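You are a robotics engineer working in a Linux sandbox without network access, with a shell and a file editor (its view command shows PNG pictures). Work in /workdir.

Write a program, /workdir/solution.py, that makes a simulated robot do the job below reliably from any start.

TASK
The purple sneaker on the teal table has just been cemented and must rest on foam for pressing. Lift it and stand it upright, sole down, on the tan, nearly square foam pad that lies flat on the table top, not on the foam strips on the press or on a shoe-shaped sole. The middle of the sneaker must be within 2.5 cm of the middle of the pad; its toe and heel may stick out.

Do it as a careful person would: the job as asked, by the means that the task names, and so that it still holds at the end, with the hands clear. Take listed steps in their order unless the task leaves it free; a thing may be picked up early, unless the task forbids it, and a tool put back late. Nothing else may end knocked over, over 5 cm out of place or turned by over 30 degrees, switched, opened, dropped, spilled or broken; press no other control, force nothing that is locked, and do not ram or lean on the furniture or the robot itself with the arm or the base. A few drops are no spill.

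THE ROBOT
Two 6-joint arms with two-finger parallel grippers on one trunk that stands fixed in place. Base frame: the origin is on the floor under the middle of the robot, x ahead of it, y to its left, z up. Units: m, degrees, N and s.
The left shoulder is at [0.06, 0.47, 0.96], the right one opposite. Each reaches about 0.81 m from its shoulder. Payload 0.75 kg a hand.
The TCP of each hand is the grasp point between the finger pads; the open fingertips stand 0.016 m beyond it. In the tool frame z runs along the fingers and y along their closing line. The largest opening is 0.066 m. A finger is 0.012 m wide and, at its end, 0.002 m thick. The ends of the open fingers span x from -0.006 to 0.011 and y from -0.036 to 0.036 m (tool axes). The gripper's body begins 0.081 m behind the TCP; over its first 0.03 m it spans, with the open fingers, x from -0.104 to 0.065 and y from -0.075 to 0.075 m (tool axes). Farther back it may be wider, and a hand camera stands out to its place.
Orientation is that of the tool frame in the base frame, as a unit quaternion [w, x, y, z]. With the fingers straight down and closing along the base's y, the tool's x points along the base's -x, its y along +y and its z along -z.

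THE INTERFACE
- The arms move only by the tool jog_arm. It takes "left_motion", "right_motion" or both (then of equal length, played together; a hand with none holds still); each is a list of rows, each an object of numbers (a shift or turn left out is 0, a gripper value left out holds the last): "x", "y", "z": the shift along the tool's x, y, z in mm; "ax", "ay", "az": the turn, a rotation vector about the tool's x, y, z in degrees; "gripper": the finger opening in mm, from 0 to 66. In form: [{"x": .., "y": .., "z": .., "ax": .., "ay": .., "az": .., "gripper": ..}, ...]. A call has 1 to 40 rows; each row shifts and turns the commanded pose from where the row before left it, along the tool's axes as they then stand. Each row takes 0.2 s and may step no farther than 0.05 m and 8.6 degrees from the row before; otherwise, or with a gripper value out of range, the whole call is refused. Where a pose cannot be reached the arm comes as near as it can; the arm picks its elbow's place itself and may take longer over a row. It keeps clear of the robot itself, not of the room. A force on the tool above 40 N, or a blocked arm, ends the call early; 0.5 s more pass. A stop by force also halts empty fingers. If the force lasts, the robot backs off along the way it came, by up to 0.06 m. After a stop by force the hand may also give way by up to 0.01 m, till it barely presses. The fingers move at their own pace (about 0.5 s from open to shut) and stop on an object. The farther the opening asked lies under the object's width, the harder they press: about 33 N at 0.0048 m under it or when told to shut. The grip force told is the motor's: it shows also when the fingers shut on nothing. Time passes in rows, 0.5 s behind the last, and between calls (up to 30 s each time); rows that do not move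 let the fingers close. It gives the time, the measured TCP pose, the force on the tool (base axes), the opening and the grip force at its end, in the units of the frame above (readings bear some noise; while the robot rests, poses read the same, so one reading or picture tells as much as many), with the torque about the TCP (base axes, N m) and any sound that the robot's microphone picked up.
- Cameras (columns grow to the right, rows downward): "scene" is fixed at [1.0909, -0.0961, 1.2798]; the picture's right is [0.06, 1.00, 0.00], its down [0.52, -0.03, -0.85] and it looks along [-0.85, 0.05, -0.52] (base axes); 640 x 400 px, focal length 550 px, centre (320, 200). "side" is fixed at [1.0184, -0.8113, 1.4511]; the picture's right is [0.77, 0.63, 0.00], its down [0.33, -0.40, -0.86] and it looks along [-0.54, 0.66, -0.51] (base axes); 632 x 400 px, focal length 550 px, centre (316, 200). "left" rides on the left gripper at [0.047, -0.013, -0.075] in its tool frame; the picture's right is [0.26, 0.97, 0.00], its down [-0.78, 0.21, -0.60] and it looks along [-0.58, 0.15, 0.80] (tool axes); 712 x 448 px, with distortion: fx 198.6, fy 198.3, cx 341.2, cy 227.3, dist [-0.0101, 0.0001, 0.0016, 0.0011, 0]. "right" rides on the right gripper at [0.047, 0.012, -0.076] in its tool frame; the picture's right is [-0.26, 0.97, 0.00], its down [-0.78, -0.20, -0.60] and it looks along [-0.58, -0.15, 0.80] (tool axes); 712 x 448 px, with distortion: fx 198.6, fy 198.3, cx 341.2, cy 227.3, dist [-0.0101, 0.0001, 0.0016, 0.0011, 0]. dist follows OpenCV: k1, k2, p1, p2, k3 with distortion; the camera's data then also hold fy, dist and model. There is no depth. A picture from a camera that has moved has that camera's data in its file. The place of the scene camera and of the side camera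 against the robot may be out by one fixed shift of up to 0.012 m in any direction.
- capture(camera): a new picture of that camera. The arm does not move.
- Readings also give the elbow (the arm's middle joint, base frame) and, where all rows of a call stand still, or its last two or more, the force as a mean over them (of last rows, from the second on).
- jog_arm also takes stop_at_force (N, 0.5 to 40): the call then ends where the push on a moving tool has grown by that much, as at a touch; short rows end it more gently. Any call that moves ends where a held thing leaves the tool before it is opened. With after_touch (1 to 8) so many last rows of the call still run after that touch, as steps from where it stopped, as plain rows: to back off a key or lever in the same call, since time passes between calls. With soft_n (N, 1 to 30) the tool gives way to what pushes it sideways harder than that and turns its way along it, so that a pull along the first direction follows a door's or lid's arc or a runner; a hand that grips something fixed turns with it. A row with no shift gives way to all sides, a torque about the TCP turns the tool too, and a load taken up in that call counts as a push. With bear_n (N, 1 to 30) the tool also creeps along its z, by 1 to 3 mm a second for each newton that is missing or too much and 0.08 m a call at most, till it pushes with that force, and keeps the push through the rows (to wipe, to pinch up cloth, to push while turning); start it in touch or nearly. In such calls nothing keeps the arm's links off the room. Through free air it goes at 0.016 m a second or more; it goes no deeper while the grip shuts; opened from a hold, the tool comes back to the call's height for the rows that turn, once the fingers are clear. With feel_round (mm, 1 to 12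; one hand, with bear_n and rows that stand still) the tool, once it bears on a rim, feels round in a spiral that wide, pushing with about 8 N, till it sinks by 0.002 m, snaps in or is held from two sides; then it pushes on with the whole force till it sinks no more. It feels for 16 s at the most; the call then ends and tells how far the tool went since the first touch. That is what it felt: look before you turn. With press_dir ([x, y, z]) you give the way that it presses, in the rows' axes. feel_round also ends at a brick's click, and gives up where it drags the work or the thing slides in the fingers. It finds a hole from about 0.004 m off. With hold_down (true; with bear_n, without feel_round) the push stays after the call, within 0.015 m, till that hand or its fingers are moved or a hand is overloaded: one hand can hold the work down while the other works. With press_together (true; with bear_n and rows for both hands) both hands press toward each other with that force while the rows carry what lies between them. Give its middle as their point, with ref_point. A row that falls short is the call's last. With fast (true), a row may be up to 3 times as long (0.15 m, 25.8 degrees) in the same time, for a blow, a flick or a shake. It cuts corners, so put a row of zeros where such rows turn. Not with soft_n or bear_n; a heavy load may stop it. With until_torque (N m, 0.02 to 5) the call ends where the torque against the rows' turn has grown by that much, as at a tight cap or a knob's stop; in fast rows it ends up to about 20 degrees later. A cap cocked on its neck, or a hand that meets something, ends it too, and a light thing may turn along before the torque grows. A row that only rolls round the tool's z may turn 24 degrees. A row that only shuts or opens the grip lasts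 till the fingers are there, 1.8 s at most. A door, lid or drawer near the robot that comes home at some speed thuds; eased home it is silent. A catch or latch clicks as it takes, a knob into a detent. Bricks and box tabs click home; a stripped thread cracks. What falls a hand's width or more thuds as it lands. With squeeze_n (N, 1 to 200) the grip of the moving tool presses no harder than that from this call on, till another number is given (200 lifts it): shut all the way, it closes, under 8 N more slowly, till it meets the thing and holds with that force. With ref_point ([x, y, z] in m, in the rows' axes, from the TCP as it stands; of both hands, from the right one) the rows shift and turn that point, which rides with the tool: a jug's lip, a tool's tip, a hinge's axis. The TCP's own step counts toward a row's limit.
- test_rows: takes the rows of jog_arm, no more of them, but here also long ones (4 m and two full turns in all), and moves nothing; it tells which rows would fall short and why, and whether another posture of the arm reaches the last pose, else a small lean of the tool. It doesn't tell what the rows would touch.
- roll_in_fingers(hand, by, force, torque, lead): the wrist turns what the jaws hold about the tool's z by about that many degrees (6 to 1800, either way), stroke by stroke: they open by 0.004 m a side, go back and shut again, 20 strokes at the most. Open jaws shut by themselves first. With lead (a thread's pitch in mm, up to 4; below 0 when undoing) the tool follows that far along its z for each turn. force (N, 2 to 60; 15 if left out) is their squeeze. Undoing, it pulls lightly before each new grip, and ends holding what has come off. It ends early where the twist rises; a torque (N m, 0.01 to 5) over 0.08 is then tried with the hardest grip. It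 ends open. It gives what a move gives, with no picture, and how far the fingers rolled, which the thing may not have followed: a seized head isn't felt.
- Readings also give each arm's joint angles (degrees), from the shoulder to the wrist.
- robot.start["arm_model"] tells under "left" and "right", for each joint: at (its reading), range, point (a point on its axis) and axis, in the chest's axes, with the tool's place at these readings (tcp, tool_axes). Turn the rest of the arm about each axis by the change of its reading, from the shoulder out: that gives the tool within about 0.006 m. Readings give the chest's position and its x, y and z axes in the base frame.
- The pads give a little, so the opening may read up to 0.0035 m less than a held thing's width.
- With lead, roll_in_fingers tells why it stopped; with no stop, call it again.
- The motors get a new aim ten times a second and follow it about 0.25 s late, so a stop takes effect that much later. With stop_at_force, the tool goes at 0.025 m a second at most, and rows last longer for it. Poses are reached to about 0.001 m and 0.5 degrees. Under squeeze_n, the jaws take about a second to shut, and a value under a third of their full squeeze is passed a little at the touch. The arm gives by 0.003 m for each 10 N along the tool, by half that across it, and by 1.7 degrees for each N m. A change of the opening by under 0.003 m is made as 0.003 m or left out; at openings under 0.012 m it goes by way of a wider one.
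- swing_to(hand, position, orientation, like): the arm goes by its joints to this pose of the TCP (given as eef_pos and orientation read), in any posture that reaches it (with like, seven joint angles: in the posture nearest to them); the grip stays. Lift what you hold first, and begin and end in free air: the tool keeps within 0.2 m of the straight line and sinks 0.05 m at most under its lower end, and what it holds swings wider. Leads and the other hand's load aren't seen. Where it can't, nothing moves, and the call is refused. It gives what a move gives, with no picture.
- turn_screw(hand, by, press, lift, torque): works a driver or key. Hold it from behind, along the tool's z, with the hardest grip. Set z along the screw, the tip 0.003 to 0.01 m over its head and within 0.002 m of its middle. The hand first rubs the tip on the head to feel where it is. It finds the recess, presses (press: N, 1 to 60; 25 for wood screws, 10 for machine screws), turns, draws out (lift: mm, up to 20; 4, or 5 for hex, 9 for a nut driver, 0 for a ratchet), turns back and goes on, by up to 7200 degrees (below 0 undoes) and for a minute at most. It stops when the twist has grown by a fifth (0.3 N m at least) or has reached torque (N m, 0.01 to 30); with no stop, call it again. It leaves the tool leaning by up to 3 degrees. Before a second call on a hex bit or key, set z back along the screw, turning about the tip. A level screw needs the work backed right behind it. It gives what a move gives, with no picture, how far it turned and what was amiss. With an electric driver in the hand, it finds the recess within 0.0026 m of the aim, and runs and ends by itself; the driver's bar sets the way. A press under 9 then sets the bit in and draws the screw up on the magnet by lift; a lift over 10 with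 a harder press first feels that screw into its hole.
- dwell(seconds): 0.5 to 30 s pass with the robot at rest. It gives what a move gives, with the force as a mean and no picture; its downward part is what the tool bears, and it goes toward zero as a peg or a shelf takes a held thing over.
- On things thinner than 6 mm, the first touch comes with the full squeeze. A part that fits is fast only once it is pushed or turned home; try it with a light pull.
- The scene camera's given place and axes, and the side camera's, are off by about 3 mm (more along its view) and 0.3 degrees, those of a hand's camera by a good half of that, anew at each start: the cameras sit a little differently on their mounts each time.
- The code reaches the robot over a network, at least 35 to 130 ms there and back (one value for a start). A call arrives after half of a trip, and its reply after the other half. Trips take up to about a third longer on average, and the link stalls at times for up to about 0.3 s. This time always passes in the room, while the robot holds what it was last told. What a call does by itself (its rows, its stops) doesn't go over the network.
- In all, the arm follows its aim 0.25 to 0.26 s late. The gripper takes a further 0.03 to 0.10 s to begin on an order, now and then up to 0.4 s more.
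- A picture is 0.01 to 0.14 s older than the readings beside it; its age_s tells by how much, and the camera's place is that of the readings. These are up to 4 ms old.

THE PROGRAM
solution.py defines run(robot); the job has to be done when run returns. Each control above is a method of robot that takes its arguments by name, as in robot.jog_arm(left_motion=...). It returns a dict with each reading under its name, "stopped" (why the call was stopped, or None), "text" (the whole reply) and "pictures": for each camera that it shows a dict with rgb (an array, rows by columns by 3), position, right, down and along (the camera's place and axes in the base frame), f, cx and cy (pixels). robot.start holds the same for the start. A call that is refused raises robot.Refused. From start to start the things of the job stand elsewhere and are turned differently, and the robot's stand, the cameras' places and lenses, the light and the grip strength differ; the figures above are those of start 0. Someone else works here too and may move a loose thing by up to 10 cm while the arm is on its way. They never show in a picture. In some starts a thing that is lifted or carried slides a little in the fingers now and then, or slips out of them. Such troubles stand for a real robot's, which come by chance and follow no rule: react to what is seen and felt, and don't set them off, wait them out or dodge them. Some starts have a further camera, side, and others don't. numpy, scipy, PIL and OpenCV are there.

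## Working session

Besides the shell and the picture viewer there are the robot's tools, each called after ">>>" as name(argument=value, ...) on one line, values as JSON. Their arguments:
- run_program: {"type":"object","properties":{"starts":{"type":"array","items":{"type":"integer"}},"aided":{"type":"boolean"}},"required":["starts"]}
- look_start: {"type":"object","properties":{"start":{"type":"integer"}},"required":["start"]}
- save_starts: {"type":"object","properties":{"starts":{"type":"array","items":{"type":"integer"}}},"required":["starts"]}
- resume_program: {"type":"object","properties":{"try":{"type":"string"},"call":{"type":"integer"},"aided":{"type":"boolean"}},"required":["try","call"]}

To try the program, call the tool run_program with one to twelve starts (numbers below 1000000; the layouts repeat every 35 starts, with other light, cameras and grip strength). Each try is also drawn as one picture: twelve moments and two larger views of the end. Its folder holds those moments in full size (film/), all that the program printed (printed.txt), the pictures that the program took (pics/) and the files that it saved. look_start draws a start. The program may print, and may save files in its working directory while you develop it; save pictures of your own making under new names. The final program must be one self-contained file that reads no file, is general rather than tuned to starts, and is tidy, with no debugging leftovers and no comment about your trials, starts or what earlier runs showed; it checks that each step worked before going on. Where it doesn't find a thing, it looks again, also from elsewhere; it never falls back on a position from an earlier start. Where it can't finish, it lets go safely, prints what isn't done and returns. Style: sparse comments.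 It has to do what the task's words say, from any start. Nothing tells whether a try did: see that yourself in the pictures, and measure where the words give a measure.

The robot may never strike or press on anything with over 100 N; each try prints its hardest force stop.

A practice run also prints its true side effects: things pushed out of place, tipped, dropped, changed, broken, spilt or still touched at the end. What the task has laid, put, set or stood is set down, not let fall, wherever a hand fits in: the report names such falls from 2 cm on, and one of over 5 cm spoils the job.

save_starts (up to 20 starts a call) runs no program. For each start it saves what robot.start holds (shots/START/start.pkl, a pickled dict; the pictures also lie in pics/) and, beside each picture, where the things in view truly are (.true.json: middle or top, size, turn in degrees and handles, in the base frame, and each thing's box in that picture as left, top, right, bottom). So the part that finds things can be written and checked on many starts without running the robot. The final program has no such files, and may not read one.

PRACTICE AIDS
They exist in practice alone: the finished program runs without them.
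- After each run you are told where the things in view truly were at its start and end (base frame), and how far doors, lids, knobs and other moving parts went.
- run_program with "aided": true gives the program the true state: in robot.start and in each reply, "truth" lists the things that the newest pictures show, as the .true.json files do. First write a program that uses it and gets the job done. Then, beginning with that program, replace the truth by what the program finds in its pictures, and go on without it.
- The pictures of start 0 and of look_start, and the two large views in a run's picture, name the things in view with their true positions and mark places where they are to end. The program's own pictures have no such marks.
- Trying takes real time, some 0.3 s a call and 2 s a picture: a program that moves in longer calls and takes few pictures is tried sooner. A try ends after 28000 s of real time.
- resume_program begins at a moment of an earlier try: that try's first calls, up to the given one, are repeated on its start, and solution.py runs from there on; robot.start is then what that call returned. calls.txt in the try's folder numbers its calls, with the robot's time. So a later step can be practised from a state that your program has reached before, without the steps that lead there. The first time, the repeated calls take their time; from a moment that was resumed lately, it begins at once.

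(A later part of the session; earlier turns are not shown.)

>>> run_program(starts=[35,37,38,39,40,41,42,44,46,51,53,54], aided=true)

```text
start 35: the program ran to its end; ended at 85 s after 75 calls; force stops 0; side effects: none; picture: runs/014_start35/film.png
truly, at the start (base frame, m): freshly cemented purple sneaker middle [0.52, -0.165, 0.759], turned 135.0 degrees; foam pad middle [0.307, 0.114, 0.716], turned 86.0 degrees; sponge middle [0.583, 0.265, 0.726]; black rubber sole middle [0.483, 0.427, 0.714], turned -45.0 degrees; index card middle [0.713, 0.147, 0.711], turned -45.0 degrees
truly, at the end (base frame, m): freshly cemented purple sneaker middle [0.303, 0.119, 0.771], turned 104.0 degrees; foam pad middle [0.307, 0.114, 0.716], turned 86.0 degrees; black rubber sole middle [0.483, 0.427, 0.714], turned -45.0 degrees; sponge middle [0.583, 0.265, 0.726]; tin lid middle [0.269, 0.552, 0.76], turned -55.0 degrees; cement tin middle [0.269, 0.552, 0.736], turned -55.0 degrees; brown soleless shoe middle [0.552, 0.51, 0.75], turned -44.0 degrees
truly, parts that move: rear press beam turns from 0 (shut) to 122 (open) degrees: 122 at the start, 122 to 122 on the way, 122 at the end; small spray bottle trigger turns from 0 (shut) to 20 (open) degrees: -0 at the start, -0 to -0 on the way, -0 at the end; rear press screw turns from 0 (shut) to 2520 (open) degrees: -0 at the start, -0 to -0 on the way, -0 at the end
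PLAN right wall 0.028 turned False lean 11 -> [301.7 119.2] yaw 105 final True
PLAN right wall 0.028 turned False lean 11 -> [302.7 118.2] yaw 101 final True
Done: the sneaker stands on the pad, 6 mm from its middle.

start 37: the program ran to its end; ended at 172 s after 157 calls; force stops 0; side effects: none; picture: runs/014_start37/film.png
truly, at the start (base frame, m): freshly cemented purple sneaker middle [0.4, -0.02, 0.759], turned 90.0 degrees; foam pad middle [0.346, 0.279, 0.716], turned -174.0 degrees; tin lid middle [0.58, 0.45, 0.76], turned -100.0 degrees; cement tin middle [0.58, 0.45, 0.736], turned -100.0 degrees; nail brush middle [0.515, 0.555, 0.727], turned 170.0 degrees; sponge middle [0.6, 0.025, 0.726]; black rubber sole middle [0.644, 0.21, 0.714], turned -90.0 degrees; index card middle [0.608, -0.15, 0.711], turned -90.0 degrees; hammer middle [0.515, -0.19, 0.724], turned -92.0 degrees; sanding block middle [0.625, 0.555, 0.723], turned 90.0 degrees; glue brush middle [0.54, 0.677, 0.802], turned 91.0 degrees; brush pot middle [0.54, 0.65, 0.755], turned 90.0 degrees; brown soleless shoe middle [0.751, 0.22, 0.75], turned -89.0 degrees; rubber stamp middle [0.605, -0.285, 0.749], turned -180.0 degrees
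truly, at the end (base frame, m): freshly cemented purple sneaker middle [0.345, 0.275, 0.771], turned 93.0 degrees; foam pad middle [0.346, 0.279, 0.716], turned -174.0 degrees; small spray bottle trigger middle [0.525, -0.521, 0.89], turned to -0.0 degrees (shut 0.0, open 20.0); hammer middle [0.515, -0.19, 0.724], turned -92.0 degrees; ink pad middle [0.54, -0.405, 0.718], turned -90.0 degrees; tin lid middle [0.58, 0.45, 0.76], turned -100.0 degrees; rubber stamp middle [0.605, -0.285, 0.749], turned -180.0 degrees; cement tin middle [0.58, 0.45, 0.736], turned -100.0 degrees; small spray bottle middle [0.535, -0.55, 0.822], turned -70.0 degrees; black rubber sole middle [0.644, 0.21, 0.714], turned -90.0 degrees; index card middle [0.608, -0.15, 0.711], turned -90.0 degrees
truly, parts that move: small spray bottle trigger turns from 0 (shut) to 20 (open) degrees: -0 at the start, -0 to -0 on the way, -0 at the end
PLAN right wall 0.028 turned False lean 11 -> [300.  20.] yaw 90 final False
PLAN right wall 0.028 turned False lean 11 -> [300.  20.] yaw 94 final False
PLAN left wall 0.028 turned True lean 4 -> [339.9 280.9] yaw 94 final True
PLAN left wall 0.028 turned True lean 4 -> [341.3 280. ] yaw 98 final True
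Trying again: the sneaker has slid in the fingers
PLAN left wall 0.028 turned True lean 11 -> [339.5 280. ] yaw 98 final True
PLAN left wall 0.028 turned True lean 11 -> [339.4 280.8] yaw 93 final True
Done: the sneaker stands on the pad, 5 mm from its middle.

start 38: the program ran to its end; ended at 207 s after 196 calls; force stops 0; side effects: none; picture: runs/014_start38/film.png
truly, at the start (base frame, m): freshly cemented purple sneaker middle [0.282, -0.228, 0.759], turned 90.0 degrees; foam pad middle [0.325, 0.299, 0.716], turned 151.0 degrees; hammer middle [0.515, -0.14, 0.724], turned -92.0 degrees; tin lid middle [0.58, 0.5, 0.76], turned -100.0 degrees; index card middle [0.608, -0.1, 0.711], turned -90.0 degrees; cement tin middle [0.58, 0.5, 0.736], turned -100.0 degrees; rubber stamp middle [0.605, -0.235, 0.749], turned -180.0 degrees; black rubber sole middle [0.644, 0.26, 0.714], turned -90.0 degrees; sponge middle [0.6, 0.075, 0.726]; ink pad middle [0.54, -0.355, 0.718], turned -90.0 degrees; nail brush middle [0.515, 0.605, 0.727], turned 170.0 degrees; brown soleless shoe middle [0.751, 0.27, 0.75], turned -89.0 degrees; sanding block middle [0.625, 0.605, 0.723], turned 90.0 degrees; plastic cup middle [0.685, -0.385, 0.77], turned 90.0 degrees; glue brush middle [0.54, 0.727, 0.802], turned 91.0 degrees; brush pot middle [0.54, 0.7, 0.755], turned 90.0 degrees
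truly, at the end (base frame, m): freshly cemented purple sneaker middle [0.322, 0.301, 0.771], turned 95.0 degrees; foam pad middle [0.325, 0.299, 0.716], turned 151.0 degrees; small spray bottle trigger middle [0.525, -0.471, 0.89], turned to -0.0 degrees (shut 0.0, open 20.0); hammer middle [0.515, -0.14, 0.724], turned -92.0 degrees; ink pad middle [0.54, -0.355, 0.718], turned -90.0 degrees; small spray bottle middle [0.535, -0.5, 0.822], turned -70.0 degrees; rubber stamp middle [0.605, -0.235, 0.749], turned -180.0 degrees; tin lid middle [0.58, 0.5, 0.76], turned -100.0 degrees
truly, parts that move: small spray bottle trigger turns from 0 (shut) to 20 (open) degrees: -0 at the start, -0 to -0 on the way, -0 at the end
PLAN right wall -0.033 turned False lean 11 -> [300.  40.] yaw 91 final False
PLAN right wall -0.033 turned False lean 11 -> [320.  40.] yaw 91 final False
PLAN left wall 0.028 turned True lean 4 -> [320.9 305.1] yaw 91 final True
PLAN right wall -0.033 turned False lean 11 -> [320.  40.] yaw 94 final False
PLAN right wall -0.033 turned False lean 11 -> [320.  40.] yaw 92 final False
PLAN left wall 0.028 turned True lean 4 -> [320.1 305.2] yaw 91 final True
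PLAN left wall 0.028 turned True lean 4 -> [320.  305.8] yaw 95 final True
Done: the sneaker stands on the pad, 2 mm from its middle.

start 39: the program ran to its end; ended at 90 s after 77 calls; force stops 0; side effects: none; picture: runs/014_start39/film.png
truly, at the start (base frame, m): freshly cemented purple sneaker middle [0.274, -0.277, 0.759], turned 90.0 degrees; foam pad middle [0.294, 0.149, 0.716], turned -16.0 degrees; small spray bottle trigger middle [0.475, -0.521, 0.89], turned to -0.0 degrees (shut 0.0, open 20.0); rubber stamp middle [0.555, -0.285, 0.749], turned -180.0 degrees; hammer middle [0.465, -0.19, 0.724], turned -92.0 degrees; ink pad middle [0.49, -0.405, 0.718], turned -90.0 degrees; plastic cup middle [0.635, -0.435, 0.77], turned 90.0 degrees; small spray bottle middle [0.485, -0.55, 0.822], turned -70.0 degrees; sponge middle [0.55, 0.025, 0.726]; lid middle [0.615, -0.58, 0.776], turned 90.0 degrees; index card middle [0.558, -0.15, 0.711], turned -90.0 degrees; plastic cup middle [0.75, -0.435, 0.77], turned 90.0 degrees; tub middle [0.615, -0.58, 0.744], turned 90.0 degrees; lid middle [0.49, -0.72, 0.903], turned -90.0 degrees; black rubber sole middle [0.594, 0.21, 0.714], turned -90.0 degrees; drinking water bottle middle [0.49, -0.72, 0.809], turned -90.0 degrees
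truly, at the end (base frame, m): freshly cemented purple sneaker middle [0.295, 0.147, 0.771], turned 71.0 degrees; foam pad middle [0.294, 0.149, 0.716], turned -16.0 degrees; small spray bottle trigger middle [0.475, -0.521, 0.89], turned to -0.0 degrees (shut 0.0, open 20.0); hammer middle [0.465, -0.19, 0.724], turned -92.0 degrees; rubber stamp middle [0.555, -0.285, 0.749], turned -180.0 degrees; ink pad middle [0.49, -0.405, 0.718], turned -90.0 degrees; tin lid middle [0.53, 0.45, 0.76], turned -100.0 degrees; cement tin middle [0.53, 0.45, 0.736], turned -100.0 degrees; small spray bottle middle [0.485, -0.55, 0.822], turned -70.0 degrees; index card middle [0.558, -0.15, 0.711], turned -90.0 degrees; black rubber sole middle [0.594, 0.21, 0.714], turned -90.0 degrees; plastic cup middle [0.635, -0.435, 0.77], turned 90.0 degrees; nail brush middle [0.465, 0.555, 0.727], turned 170.0 degrees
truly, parts that move: small spray bottle trigger turns from 0 (shut) to 20 (open) degrees: -0 at the start, -0 to -0 on the way, -0 at the end
PLAN right wall -0.033 turned False lean 20 -> [295.  155.2] yaw 70 final True
PLAN right wall -0.033 turned False lean 20 -> [296.2 152.2] yaw 74 final True
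Done: the sneaker stands on the pad, 5 mm from its middle.

start 40: the program ran to its end; ended at 82 s after 72 calls; force stops 0; side effects: none; picture: runs/014_start40/film.png
truly, at the start (base frame, m): freshly cemented purple sneaker middle [0.235, -0.283, 0.759], turned 90.0 degrees; foam pad middle [0.301, 0.112, 0.716], turned -164.0 degrees; hammer middle [0.465, -0.24, 0.724], turned -92.0 degrees; small spray bottle trigger middle [0.475, -0.571, 0.89], turned to -0.0 degrees (shut 0.0, open 20.0); rubber stamp middle [0.555, -0.335, 0.749], turned -180.0 degrees; sponge middle [0.55, -0.025, 0.726]; ink pad middle [0.49, -0.455, 0.718], turned -90.0 degrees; index card middle [0.558, -0.2, 0.711], turned -90.0 degrees; black rubber sole middle [0.594, 0.16, 0.714], turned -90.0 degrees; small spray bottle middle [0.485, -0.6, 0.822], turned -70.0 degrees; plastic cup middle [0.635, -0.485, 0.77], turned 90.0 degrees; brown soleless shoe middle [0.701, 0.17, 0.75], turned -89.0 degrees; tin lid middle [0.53, 0.4, 0.76], turned -100.0 degrees
truly, at the end (base frame, m): freshly cemented purple sneaker middle [0.293, 0.115, 0.771], turned 70.0 degrees; foam pad middle [0.301, 0.112, 0.716], turned -164.0 degrees; hammer middle [0.465, -0.24, 0.724], turned -92.0 degrees; tin lid middle [0.53, 0.4, 0.76], turned -100.0 degrees; small spray bottle trigger middle [0.475, -0.571, 0.89], turned to -0.0 degrees (shut 0.0, open 20.0); cement tin middle [0.53, 0.4, 0.736], turned -100.0 degrees; rubber stamp middle [0.555, -0.335, 0.749], turned -180.0 degrees; ink pad middle [0.49, -0.455, 0.718], turned -90.0 degrees; nail brush middle [0.465, 0.505, 0.727], turned 170.0 degrees; index card middle [0.558, -0.2, 0.711], turned -90.0 degrees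; black rubber sole middle [0.594, 0.16, 0.714], turned -90.0 degrees
truly, parts that move: small spray bottle trigger turns from 0 (shut) to 20 (open) degrees: -0 at the start, -0 to -0 on the way, -0 at the end
PLAN right wall -0.033 turned False lean 11 -> [303.4 109.6] yaw 70 final True
PLAN right wall -0.033 turned False lean 11 -> [305.5 108.6] yaw 71 final True
Done: the sneaker stands on the pad, 6 mm from its middle.

start 41: the program ran to its end; ended at 124 s after 120 calls; force stops 0; side effects: none; picture: runs/014_start41/film.png
truly, at the start (base frame, m): freshly cemented purple sneaker middle [0.38, -0.211, 0.759], turned 90.0 degrees; foam pad middle [0.424, 0.216, 0.716], turned 109.0 degrees; hammer middle [0.515, -0.24, 0.724], turned -92.0 degrees; index card middle [0.608, -0.2, 0.711], turned -90.0 degrees; rubber stamp middle [0.605, -0.335, 0.749], turned -180.0 degrees; sponge middle [0.6, -0.025, 0.726]; ink pad middle [0.54, -0.455, 0.718], turned -90.0 degrees; black rubber sole middle [0.644, 0.16, 0.714], turned -90.0 degrees; tin lid middle [0.58, 0.4, 0.76], turned -100.0 degrees; small spray bottle trigger middle [0.525, -0.571, 0.89], turned to -0.0 degrees (shut 0.0, open 20.0); cement tin middle [0.58, 0.4, 0.736], turned -100.0 degrees; plastic cup middle [0.685, -0.485, 0.77], turned 90.0 degrees; brown soleless shoe middle [0.751, 0.17, 0.75], turned -89.0 degrees; small spray bottle middle [0.535, -0.6, 0.822], turned -70.0 degrees; nail brush middle [0.515, 0.505, 0.727], turned 170.0 degrees
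truly, at the end (base frame, m): freshly cemented purple sneaker middle [0.422, 0.211, 0.771], turned 101.0 degrees; foam pad middle [0.424, 0.216, 0.716], turned 109.0 degrees; hammer middle [0.515, -0.24, 0.724], turned -92.0 degrees; small spray bottle trigger middle [0.525, -0.571, 0.89], turned to -0.0 degrees (shut 0.0, open 20.0); tin lid middle [0.58, 0.4, 0.76], turned -100.0 degrees; rubber stamp middle [0.605, -0.335, 0.749], turned -180.0 degrees; ink pad middle [0.54, -0.455, 0.718], turned -90.0 degrees; cement tin middle [0.58, 0.4, 0.736], turned -100.0 degrees; nail brush middle [0.515, 0.505, 0.727], turned 170.0 degrees; index card middle [0.608, -0.2, 0.711], turned -90.0 degrees
truly, parts that move: small spray bottle trigger turns from 0 (shut) to 20 (open) degrees: -0 at the start, -0 to -0 on the way, -0 at the end
PLAN right wall 0.028 turned False lean 11 -> [300.  80.] yaw 90 final False
PLAN right wall 0.028 turned False lean 11 -> [300.  20.] yaw 94 final False
PLAN left wall 0.028 turned True lean 4 -> [423.4 216.2] yaw 96 final True
PLAN left wall 0.028 turned True lean 4 -> [423.  216.5] yaw 99 final True
Done: the sneaker stands on the pad, 5 mm from its middle.

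start 42: the program ran to its end; ended at 79 s after 71 calls; force stops 0; side effects: none; picture: runs/014_start42/film.png
truly, at the start (base frame, m): freshly cemented purple sneaker middle [0.264, -0.245, 0.759], turned 90.0 degrees; foam pad middle [0.368, 0.134, 0.716], turned 125.0 degrees; hammer middle [0.515, -0.24, 0.724], turned -92.0 degrees; rubber stamp middle [0.605, -0.335, 0.749], turned -180.0 degrees; small spray bottle trigger middle [0.525, -0.571, 0.89], turned to -0.0 degrees (shut 0.0, open 20.0); ink pad middle [0.54, -0.455, 0.718], turned -90.0 degrees; index card middle [0.608, -0.2, 0.711], turned -90.0 degrees; plastic cup middle [0.685, -0.485, 0.77], turned 90.0 degrees; sponge middle [0.6, -0.025, 0.726]; small spray bottle middle [0.535, -0.6, 0.822], turned -70.0 degrees; black rubber sole middle [0.644, 0.16, 0.714], turned -90.0 degrees; tin lid middle [0.58, 0.4, 0.76], turned -100.0 degrees; lid middle [0.665, -0.63, 0.776], turned 90.0 degrees; cement tin middle [0.58, 0.4, 0.736], turned -100.0 degrees; plastic cup middle [0.8, -0.485, 0.77], turned 90.0 degrees; brown soleless shoe middle [0.751, 0.17, 0.75], turned -89.0 degrees
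truly, at the end (base frame, m): freshly cemented purple sneaker middle [0.375, 0.133, 0.771], turned 53.0 degrees; foam pad middle [0.368, 0.134, 0.716], turned 125.0 degrees; hammer middle [0.515, -0.24, 0.724], turned -92.0 degrees; small spray bottle trigger middle [0.525, -0.571, 0.89], turned to -0.0 degrees (shut 0.0, open 20.0); tin lid middle [0.58, 0.4, 0.76], turned -100.0 degrees; rubber stamp middle [0.605, -0.335, 0.749], turned -180.0 degrees; cement tin middle [0.58, 0.4, 0.736], turned -100.0 degrees; ink pad middle [0.54, -0.455, 0.718], turned -90.0 degrees; nail brush middle [0.515, 0.505, 0.727], turned 170.0 degrees; index card middle [0.608, -0.2, 0.711], turned -90.0 degrees
truly, parts that move: small spray bottle trigger turns from 0 (shut) to 20 (open) degrees: -0 at the start, -0 to -0 on the way, -0 at the end
PLAN right wall -0.033 turned False lean 20 -> [363.5 137.6] yaw 50 final True
PLAN right wall -0.033 turned False lean 20 -> [368.1 140.2] yaw 56 final True
Done: the sneaker stands on the pad, 7 mm from its middle.

start 44: the program ran to its end; ended at 82 s after 75 calls; force stops 0; side effects: none; picture: runs/014_start44/film.png
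truly, at the start (base frame, m): freshly cemented purple sneaker middle [0.325, -0.245, 0.759], turned 90.0 degrees; foam pad middle [0.262, 0.087, 0.716], turned -68.0 degrees; small spray bottle trigger middle [0.475, -0.521, 0.89], turned to -0.0 degrees (shut 0.0, open 20.0); ink pad middle [0.49, -0.405, 0.718], turned -90.0 degrees; hammer middle [0.465, -0.19, 0.724], turned -92.0 degrees; small spray bottle middle [0.485, -0.55, 0.822], turned -70.0 degrees; rubber stamp middle [0.555, -0.285, 0.749], turned -180.0 degrees; plastic cup middle [0.635, -0.435, 0.77], turned 90.0 degrees; lid middle [0.615, -0.58, 0.776], turned 90.0 degrees; tub middle [0.615, -0.58, 0.744], turned 90.0 degrees; index card middle [0.558, -0.15, 0.711], turned -90.0 degrees; plastic cup middle [0.75, -0.435, 0.77], turned 90.0 degrees; sponge middle [0.55, 0.025, 0.726]; lid middle [0.49, -0.72, 0.903], turned -90.0 degrees; drinking water bottle middle [0.49, -0.72, 0.809], turned -90.0 degrees; black rubber sole middle [0.594, 0.21, 0.714], turned -90.0 degrees
truly, at the end (base frame, m): freshly cemented purple sneaker middle [0.262, 0.087, 0.771], turned 92.0 degrees; foam pad middle [0.261, 0.088, 0.716], turned -68.0 degrees; small spray bottle trigger middle [0.475, -0.521, 0.89], turned to -0.0 degrees (shut 0.0, open 20.0); hammer middle [0.465, -0.19, 0.724], turned -92.0 degrees; tin lid middle [0.53, 0.45, 0.76], turned -100.0 degrees; rubber stamp middle [0.555, -0.285, 0.749], turned -180.0 degrees; ink pad middle [0.49, -0.405, 0.718], turned -90.0 degrees; cement tin middle [0.53, 0.45, 0.736], turned -100.0 degrees; small spray bottle middle [0.485, -0.55, 0.822], turned -70.0 degrees; index card middle [0.558, -0.15, 0.711], turned -90.0 degrees; black rubber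 sole middle [0.594, 0.21, 0.714], turned -90.0 degrees; nail brush middle [0.465, 0.555, 0.727], turned 170.0 degrees; plastic cup middle [0.635, -0.435, 0.77], turned 90.0 degrees
truly, parts that move: small spray bottle trigger turns from 0 (shut) to 20 (open) degrees: -0 at the start, -0 to -0 on the way, -0 at the end
PLAN right wall -0.033 turned False lean 11 -> [261.1  84.5] yaw 90 final True
PLAN right wall -0.033 turned False lean 11 -> [264.3  83.8] yaw 92 final True
Done: the sneaker stands on the pad, 1 mm from its middle.

start 46: the program ran to its end; ended at 135 s after 125 calls; force stops 0; side effects: none; picture: runs/014_start46/film.png
truly, at the start (base frame, m): freshly cemented purple sneaker middle [0.3, -0.149, 0.759], turned 90.0 degrees; foam pad middle [0.28, 0.183, 0.716], turned 111.0 degrees; hammer middle [0.465, -0.19, 0.724], turned -92.0 degrees; black rubber sole middle [0.594, 0.21, 0.714], turned -90.0 degrees; sponge middle [0.55, 0.025, 0.726]; index card middle [0.558, -0.15, 0.711], turned -90.0 degrees; rubber stamp middle [0.555, -0.285, 0.749], turned -180.0 degrees; tin lid middle [0.53, 0.45, 0.76], turned -100.0 degrees; cement tin middle [0.53, 0.45, 0.736], turned -100.0 degrees; ink pad middle [0.49, -0.405, 0.718], turned -90.0 degrees; brown soleless shoe middle [0.701, 0.22, 0.75], turned -89.0 degrees
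truly, at the end (base frame, m): freshly cemented purple sneaker middle [0.278, 0.191, 0.771], turned 62.0 degrees; foam pad middle [0.28, 0.184, 0.716], turned 111.0 degrees; small spray bottle trigger middle [0.475, -0.521, 0.89], turned to -0.0 degrees (shut 0.0, open 20.0); hammer middle [0.465, -0.19, 0.724], turned -92.0 degrees; rubber stamp middle [0.555, -0.285, 0.749], turned -180.0 degrees; ink pad middle [0.49, -0.405, 0.718], turned -90.0 degrees; tin lid middle [0.53, 0.45, 0.76], turned -100.0 degrees; cement tin middle [0.53, 0.45, 0.736], turned -100.0 degrees; small spray bottle middle [0.485, -0.55, 0.822], turned -70.0 degrees; index card middle [0.558, -0.15, 0.711], turned -90.0 degrees; black rubber sole middle [0.594, 0.21, 0.714], turned -90.0 degrees; plastic cup middle [0.635, -0.435, 0.77], turned 90.0 degrees; nail brush middle [0.465, 0.555, 0.727], turned 170.0 degrees; sponge middle [0.55, 0.025, 0.726]
truly, parts that move: small spray bottle trigger turns from 0 (shut) to 20 (open) degrees: -0 at the start, -0 to -0 on the way, -0 at the end
PLAN right wall 0.028 turned False lean 11 -> [360.  80.] yaw 60 final False
PLAN right wall 0.028 turned False lean 11 -> [360.  80.] yaw 65 final False
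PLAN left wall -0.033 turned True lean 4 -> [275.7 189. ] yaw 64 final True
PLAN left wall -0.033 turned True lean 4 -> [274.  190.4] yaw 67 final True
Done: the sneaker stands on the pad, 7 mm from its middle.

start 51: the program ran to its end; ended at 95 s after 84 calls; force stops 0; side effects: none; picture: runs/014_start51/film.png
truly, at the start (base frame, m): freshly cemented purple sneaker middle [0.271, -0.162, 0.759], turned 90.0 degrees; foam pad middle [0.335, 0.128, 0.716], turned 54.0 degrees; hammer middle [0.515, -0.24, 0.724], turned -92.0 degrees; index card middle [0.608, -0.2, 0.711], turned -90.0 degrees; rubber stamp middle [0.605, -0.335, 0.749], turned -180.0 degrees; black rubber sole middle [0.644, 0.16, 0.714], turned -90.0 degrees; sponge middle [0.6, -0.025, 0.726]; tin lid middle [0.58, 0.4, 0.76], turned -100.0 degrees; cement tin middle [0.58, 0.4, 0.736], turned -100.0 degrees; ink pad middle [0.54, -0.455, 0.718], turned -90.0 degrees; nail brush middle [0.515, 0.505, 0.727], turned 170.0 degrees; brown soleless shoe middle [0.751, 0.17, 0.75], turned -89.0 degrees
truly, at the end (base frame, m): freshly cemented purple sneaker middle [0.34, 0.128, 0.771], turned 82.0 degrees; foam pad middle [0.335, 0.128, 0.716], turned 54.0 degrees; hammer middle [0.515, -0.24, 0.724], turned -92.0 degrees; small spray bottle trigger middle [0.525, -0.571, 0.89], turned to -0.0 degrees (shut 0.0, open 20.0); tin lid middle [0.58, 0.4, 0.76], turned -100.0 degrees; cement tin middle [0.58, 0.4, 0.736], turned -100.0 degrees; rubber stamp middle [0.605, -0.335, 0.749], turned -180.0 degrees; ink pad middle [0.54, -0.455, 0.718], turned -90.0 degrees; nail brush middle [0.515, 0.505, 0.727], turned 170.0 degrees; index card middle [0.608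, -0.2, 0.711], turned -90.0 degrees
truly, parts that move: small spray bottle trigger turns from 0 (shut) to 20 (open) degrees: -0 at the start, -0 to -0 on the way, -0 at the end
PLAN right wall -0.033 turned False lean 20 -> [326.4 130. ] yaw 70 final True
PLAN right wall 0.028 turned False lean 20 -> [329.6 130.1] yaw 78 final True
PLAN right wall 0.028 turned False lean 20 -> [330.1 129.9] yaw 82 final True
Done: the sneaker stands on the pad, 5 mm from its middle.

start 53: the program ran to its end; ended at 134 s after 132 calls; force stops 0; side effects: none; picture: runs/014_start53/film.png
truly, at the start (base frame, m): freshly cemented purple sneaker middle [0.343, -0.237, 0.759], turned 90.0 degrees; foam pad middle [0.262, 0.203, 0.716], turned -69.0 degrees; hammer middle [0.465, -0.14, 0.724], turned -92.0 degrees; rubber stamp middle [0.555, -0.235, 0.749], turned -180.0 degrees; small spray bottle trigger middle [0.475, -0.471, 0.89], turned to -0.0 degrees (shut 0.0, open 20.0); ink pad middle [0.49, -0.355, 0.718], turned -90.0 degrees; index card middle [0.558, -0.1, 0.711], turned -90.0 degrees; sponge middle [0.55, 0.075, 0.726]; small spray bottle middle [0.485, -0.5, 0.822], turned -70.0 degrees; plastic cup middle [0.635, -0.385, 0.77], turned 90.0 degrees; black rubber sole middle [0.594, 0.26, 0.714], turned -90.0 degrees
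truly, at the end (base frame, m): freshly cemented purple sneaker middle [0.265, 0.198, 0.771], turned 92.0 degrees; foam pad middle [0.261, 0.201, 0.716], turned -69.0 degrees; small spray bottle trigger middle [0.475, -0.471, 0.89], turned to -0.0 degrees (shut 0.0, open 20.0); hammer middle [0.465, -0.14, 0.724], turned -92.0 degrees; ink pad middle [0.49, -0.355, 0.718], turned -90.0 degrees; small spray bottle middle [0.485, -0.5, 0.822], turned -70.0 degrees; rubber stamp middle [0.555, -0.235, 0.749], turned -180.0 degrees; tin lid middle [0.53, 0.5, 0.76], turned -100.0 degrees; black rubber sole middle [0.594, 0.26, 0.714], turned -90.0 degrees; cement tin middle [0.53, 0.5, 0.736], turned -100.0 degrees; plastic cup middle [0.635, -0.385, 0.77], turned 90.0 degrees; sponge middle [0.55, 0.075, 0.726]; index card middle [0.558, -0.1, 0.711], turned -90.0 degrees
truly, parts that move: small spray bottle trigger turns from 0 (shut) to 20 (open) degrees: -0 at the start, -0 to -0 on the way, -0 at the end
PLAN right wall 0.028 turned False lean 11 -> [340. 100.] yaw 75 final False
PLAN right wall 0.028 turned False lean 11 -> [300. 100.] yaw 93 final False
PLAN left wall -0.033 turned True lean 4 -> [262.5 199.3] yaw 93 final True
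PLAN left wall 0.028 turned True lean 4 -> [261.3 198.4] yaw 100 final True
PLAN left wall 0.028 turned True lean 4 -> [260.1 197.9] yaw 93 final True
Done: the sneaker stands on the pad, 4 mm from its middle.

start 54: the program ran to its end; ended at 242 s after 232 calls; force stops 0; side effects: none; picture: runs/014_start54/film.png
truly, at the start (base frame, m): freshly cemented purple sneaker middle [0.282, -0.115, 0.759], turned 90.0 degrees; foam pad middle [0.333, 0.299, 0.716], turned -86.0 degrees; tin lid middle [0.53, 0.45, 0.76], turned -100.0 degrees; cement tin middle [0.53, 0.45, 0.736], turned -100.0 degrees; nail brush middle [0.465, 0.555, 0.727], turned 170.0 degrees; glue brush middle [0.49, 0.677, 0.802], turned 91.0 degrees; sanding block middle [0.575, 0.555, 0.723], turned 90.0 degrees; brush pot middle [0.49, 0.65, 0.755], turned 90.0 degrees; black rubber sole middle [0.594, 0.21, 0.714], turned -90.0 degrees; sponge middle [0.55, 0.025, 0.726]; hammer middle [0.465, -0.19, 0.724], turned -92.0 degrees; index card middle [0.558, -0.15, 0.711], turned -90.0 degrees; brown rubber sole middle [0.681, 0.52, 0.714], turned -90.0 degrees; brown soleless shoe middle [0.701, 0.22, 0.75], turned -89.0 degrees; rubber stamp middle [0.555, -0.285, 0.749], turned -180.0 degrees
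truly, at the end (base frame, m): freshly cemented purple sneaker middle [0.333, 0.298, 0.771], turned 109.0 degrees; foam pad middle [0.333, 0.299, 0.716], turned -86.0 degrees; small spray bottle trigger middle [0.475, -0.521, 0.89], turned to -0.0 degrees (shut 0.0, open 20.0); hammer middle [0.465, -0.19, 0.724], turned -92.0 degrees; ink pad middle [0.49, -0.405, 0.718], turned -90.0 degrees; rubber stamp middle [0.555, -0.285, 0.749], turned -180.0 degrees; tin lid middle [0.53, 0.45, 0.76], turned -100.0 degrees; small spray bottle middle [0.485, -0.55, 0.822], turned -70.0 degrees; cement tin middle [0.53, 0.45, 0.736], turned -100.0 degrees; index card middle [0.558, -0.15, 0.711], turned -90.0 degrees; black rubber sole middle [0.594, 0.21, 0.714], turned -90.0 degrees; plastic cup middle [0.635, -0.435, 0.77], turned 90.0 degrees; nail brush middle [0.465, 0.555, 0.727], turned 170.0 degrees
truly, parts that move: small spray bottle trigger turns from 0 (shut) to 20 (open) degrees: -0 at the start, -0 to -0 on the way, -0 at the end
PLAN right wall -0.033 turned False lean 11 -> [320.  60.] yaw 90 final False
PLAN right wall -0.033 turned False lean 11 -> [320.  60.] yaw 92 final False
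Trying again: the sneaker has slid in the fingers
PLAN right wall -0.033 turned False lean 11 -> [320.  60.] yaw 94 final False
PLAN right wall -0.033 turned False lean 11 -> [320.  60.] yaw 95 final False
PLAN left wall 0.028 turned True lean 4 -> [333.7 302.2] yaw 96 final True
PLAN left wall 0.028 turned True lean 4 -> [333.5 301.4] yaw 99 final True
Trying again: the sneaker has slid in the fingers
PLAN left wall 0.028 turned True lean 4 -> [333.6 301.1] yaw 100 final True
PLAN left wall 0.028 turned True lean 4 -> [333.3 301.3] yaw 105 final True
Trying again: the sneaker has slid in the fingers
PLAN left wall 0.028 turned True lean 4 -> [333.2 300.8] yaw 105 final True
PLAN left wall 0.028 turned True lean 4 -> [332.8 301.1] yaw 109 final True
Done: the sneaker stands on the pad, 1 mm from its middle.
```

```bash
cd /workdir; python3 dev/sum.py 014; for s in 37 54; do echo == $s; grep -h -E "^(HELD|PLAN|Try|SET|Done)|short|sound" runs/014_start$s/debug.txt | cut -c1-130; done
```

```text
runs/014_start35 looks 13 unseen 0 maxerr pad 6 sn 8 tilt 2 rise 51 stops 0 short 0 grip 27.6 | [] Done d, 6 mm 
runs/014_start37 looks 28 unseen 0 maxerr pad 8 sn 14 tilt 13 rise 45 stops 1 short 0 grip 33.0 | ['the sneaker has slid in the fi'] Done d, 5 mm 
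runs/014_start38 looks 34 unseen 3 maxerr pad 8 sn 10 tilt 7 rise 49 stops 3 short 0 grip 30.9 | [] Done d, 2 mm 
runs/014_start39 looks 14 unseen 0 maxerr pad 6 sn 4 tilt 6 rise 41 stops 1 short 0 grip 32.4 | [] Done d, 5 mm 
runs/014_start40 looks 13 unseen 0 maxerr pad 5 sn 11 tilt 5 rise 46 stops 1 short 0 grip 26.2 | [] Done d, 6 mm 
runs/014_start41 looks 21 unseen 0 maxerr pad 5 sn 9 tilt 3 rise 48 stops 1 short 0 grip 22.5 | [] Done d, 5 mm 
runs/014_start42 looks 13 unseen 0 maxerr pad 8 sn 8 tilt 8 rise 39 stops 0 short 0 grip 23.2 | [] Done d, 7 mm 
runs/014_start44 looks 13 unseen 0 maxerr pad 5 sn 25 tilt 5 rise 69 stops 2 short 0 grip 32.8 | [] Done d, 1 mm 
runs/014_start46 looks 22 unseen 1 maxerr pad 7 sn 10 tilt 6 rise 44 stops 2 short 0 grip 33.4 | [] Done d, 7 mm 
runs/014_start51 looks 15 unseen 0 maxerr pad 9 sn 8 tilt 1 rise 46 stops 0 short 0 grip 30.4 | [] Done d, 5 mm 
runs/014_start53 looks 24 unseen 0 maxerr pad 4 sn 8 tilt 4 rise 49 stops 0 short 0 grip 32.7 | [] Done d, 4 mm 
runs/014_start54 looks 39 unseen 0 maxerr pad 5 sn 8 tilt 6 rise 50 stops 3 short 0 grip 29.2 | ['the sneaker has slid in the fi', 'the sneaker has slid in the fi', 'the sneaker has slid in the fi'] Done d, 1 mm 
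== 37
PLAN right wall 0.028 turned False lean 11 -> [300.  20.] yaw 90 final False
HELD 3 right grip [-31.2  28.   50.2] toe down 0.4 roll -1.0 sag -1 low 1 w 0.0046 33.0 TRUE tilt 3 rise 2
HELD 4 right grip [-34.3  28.   49.5] toe down 3.2 roll -0.4 sag 5 low 41 w 0.0044 32.7 TRUE tilt 2 rise 45
PLAN right wall 0.028 turned False lean 11 -> [300.  20.] yaw 94 final False
HELD 5 right grip [-33.6  28.   50.5] toe down 3.6 roll -7.6 sag 3 low 36 w 0.0044 33.5 TRUE tilt 3 rise 41
HELD 6 right grip [-37.6  28.   47.2] toe down 3.0 roll -2.1 sag 4 low 44 w 0.0044 32.4 TRUE tilt 2 rise 45
SET DOWN grip [-37.6  28.   47.2]
HELD 7 right grip [-35.6  28.   53.8] toe down 1.8 roll -8.6 sag 2 low -3 w 0.0044 32.6 TRUE tilt 1 rise 2
PLAN left wall 0.028 turned True lean 4 -> [339.9 280.9] yaw 94 final True
HELD 11 left grip [-45.7  28.   53.9] toe down 1.9 roll -5.7 sag 1 low -4 w 0.0046 32.8 TRUE tilt 1 rise 0
HELD 12 left grip [-46.2  28.   52.5] toe down 3.4 roll -5.1 sag 6 low 37 w 0.0044 32.9 TRUE tilt 5 rise 39
PLAN left wall 0.028 turned True lean 4 -> [341.3 280. ] yaw 98 final True
HELD 13 left grip [-47.1  28.   54.5] toe down 4.9 roll -6.8 sag 8 low 34 w 0.0044 33.2 TRUE tilt 5 rise 41
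HELD 14 left grip [-48.1  28.   53.4] toe down 9.1 roll -6.7 sag 19 low 27 w 0.0044 33.6 TRUE tilt 9 rise 41
HELD 15 left grip [-46.3  28.   50.4] toe down 9.3 roll -6.9 sag 19 low 34 w 0.0044 32.8 TRUE tilt 10 rise 45
HELD 16 left grip [-46.3  28.   50. ] toe down 9.5 roll -6.7 sag 20 low 30 w 0.0044 33.4 TRUE tilt 9 rise 41
HELD 17 left grip [-44.9  28.   51. ] toe down 12.7 roll -7.3 sag 29 low 20 w 0.0044 33.1 TRUE tilt 13 rise 40
Trying again: the sneaker has slid in the fingers
SET DOWN grip [-44.9  28.   51. ]
HELD 18 left grip [-44.2  28.   48.7] toe down 0.5 roll -8.1 sag -0 low 14 w 0.0046 32.8 TRUE tilt 1 rise 10
PLAN left wall 0.028 turned True lean 11 -> [339.5 280. ] yaw 98 final True
HELD 22 left grip [-36.9  28.   51.7] toe down 1.4 roll -6.3 sag 0 low 10 w 0.0044 33.3 TRUE tilt 0 rise 12
HELD 23 left grip [-35.3  28.   64.3] toe down 6.2 roll 3.8 sag 12 low 20 w 0.0069 32.5 TRUE tilt 5 rise 20
PLAN left wall 0.028 turned True lean 11 -> [339.4 280.8] yaw 93 final True
HELD 24 left grip [-35.3  28.   62.9] toe down 6.7 roll 1.6 sag 13 low 31 w 0.0062 33.1 TRUE tilt 5 rise 31
HELD 25 left grip [-37.2  28.   72.5] toe down 5.8 roll -6.1 sag 8 low 26 w 0.0062 32.6 TRUE tilt 6 rise 32
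SET DOWN grip [-37.2  28.   72.5]
HELD 26 left grip [-37.2  28.   75. ] toe down 2.1 roll -6.6 sag 0 low 9 w 0.0062 33.2 TRUE tilt 1 rise 12
Done: the sneaker stands on the pad, 5 mm from its middle.
== 54
PLAN right wall -0.033 turned False lean 11 -> [320.  60.] yaw 90 final False
HELD 3 right grip [-35.5 -33.   50.8] toe down 0.3 roll 2.4 sag -1 low -1 w 0.0041 29.2 TRUE tilt 1 rise 1
HELD 4 right grip [-30.1 -33.   87.9] toe down 3.3 roll 0.5 sag 3 low 0 w 0.0064 28.8 TRUE tilt 4 rise 11
PLAN right wall -0.033 turned False lean 11 -> [320.  60.] yaw 92 final False
Trying again: the sneaker has slid in the fingers
SET DOWN grip [-30.1 -33.   87.9]
HELD 5 right grip [-28.9 -33.   88.6] toe down 1.8 roll 0.6 sag 2 low -4 w 0.0064 29.3 TRUE tilt 4 rise 5
PLAN right wall -0.033 turned False lean 11 -> [320.  60.] yaw 94 final False
HELD 9 right grip [-31.8 -33.   56.7] toe down -0.9 roll 6.2 sag -1 low -5 w 0.0046 28.5 TRUE tilt 3 rise 3
HELD 10 right grip [-30.7 -33.   53.2] toe down 1.8 roll -0.7 sag 1 low 45 w 0.0041 29.2 TRUE tilt 5 rise 50
PLAN right wall -0.033 turned False lean 11 -> [320.  60.] yaw 95 final False
HELD 11 right grip [-32.4 -33.   52.4] toe down 5.4 roll 3.1 sag 8 low 35 w 0.0041 29.5 TRUE tilt 6 rise 42
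HELD 12 right grip [-32.5 -33.   50.8] toe down 4.9 roll 1.3 sag 7 low 36 w 0.0041 29.0 TRUE tilt 5 rise 42
SET DOWN grip [-32.5 -33.   50.8]
HELD 13 right grip [-33. -33.  50.] toe down 2.9 roll 3.1 sag 5 low 2 w 0.0041 29.3 TRUE tilt 4 rise 5
PLAN left wall 0.028 turned True lean 4 -> [333.7 302.2] yaw 96 final True
HELD 17 left grip [-46.5  28.   51.2] toe down -0.3 roll 7.0 sag -1 low -1 w 0.0046 28.5 TRUE tilt 1 rise 0
HELD 18 left grip [-45.2  28.   82.3] toe down 3.3 roll -1.1 sag 4 low 8 w 0.0064 28.6 TRUE tilt 6 rise 14
PLAN left wall 0.028 turned True lean 4 -> [333.5 301.4] yaw 99 final True
Trying again: the sneaker has slid in the fingers
SET DOWN grip [-45.2  28.   82.3]
HELD 19 left grip [-43.4  28.   82.4] toe down 0.4 roll -1.9 sag 1 low 2 w 0.0064 29.4 TRUE tilt 5 rise 6
PLAN left wall 0.028 turned True lean 4 -> [333.6 301.1] yaw 100 final True
HELD 23 left grip [-47.   28.   48.9] toe down 0.7 roll 6.9 sag 0 low 1 w 0.0046 28.9 TRUE tilt 1 rise 0
HELD 24 left grip [-41.1  28.   93.1] toe down 0.1 roll -0.4 sag -1 low 1 w 0.0052 29.2 TRUE tilt 3 rise 3
PLAN left wall 0.028 turned True lean 4 -> [333.3 301.3] yaw 105 final True
Trying again: the sneaker has slid in the fingers
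SET DOWN grip [-41.1  28.   93.1]
HELD 25 left grip [-40.8  28.   93.1] toe down -0.5 roll 1.3 sag 1 low -1 w 0.0046 29.0 TRUE tilt 4 rise 3
PLAN left wall 0.028 turned True lean 4 -> [333.2 300.8] yaw 105 final True
HELD 29 left grip [-46.5  28.   52.2] toe down 0.5 roll 4.3 sag 1 low 1 w 0.0049 29.6 TRUE tilt 1 rise 0
HELD 30 left grip [-46.2  28.   53.5] toe down 2.3 roll 4.0 sag 2 low 42 w 0.0046 29.5 TRUE tilt 2 rise 45
PLAN left wall 0.028 turned True lean 4 -> [332.8 301.1] yaw 109 final True
HELD 31 left grip [-49.   28.   55.9] toe down 1.4 roll 4.2 sag 1 low 38 w 0.0046 28.9 TRUE tilt 1 rise 41
HELD 32 left grip [-50.   28.   52.7] toe down 2.6 roll 6.1 sag 4 low 44 w 0.0046 28.8 TRUE tilt 1 rise 47
HELD 33 left grip [-50.4  28.   51.6] toe down 3.1 roll 3.4 sag 4 low 42 w 0.0046 29.2 TRUE tilt 2 rise 45
HELD 34 left grip [-49.3  28.   47.7] toe down 3.4 roll 2.7 sag 5 low 44 w 0.0046 29.5 TRUE tilt 2 rise 44
HELD 35 left grip [-51.3  28.   51.1] toe down 5.3 roll 0.3 sag 10 low 30 w 0.0046 28.9 TRUE tilt 5 rise 35
HELD 36 left grip [-50.7  28.   48.8] toe down 5.6 roll 1.8 sag 11 low 37 w 0.0046 28.9 TRUE tilt 5 rise 41
SET DOWN grip [-50.7  28.   48.8]
HELD 37 left grip [-50.  28.  44.] toe down 1.0 roll 3.4 sag 1 low 17 w 0.0046 28.7 TRUE tilt 1 rise 11
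Done: the sneaker stands on the pad, 1 mm from its middle.
```

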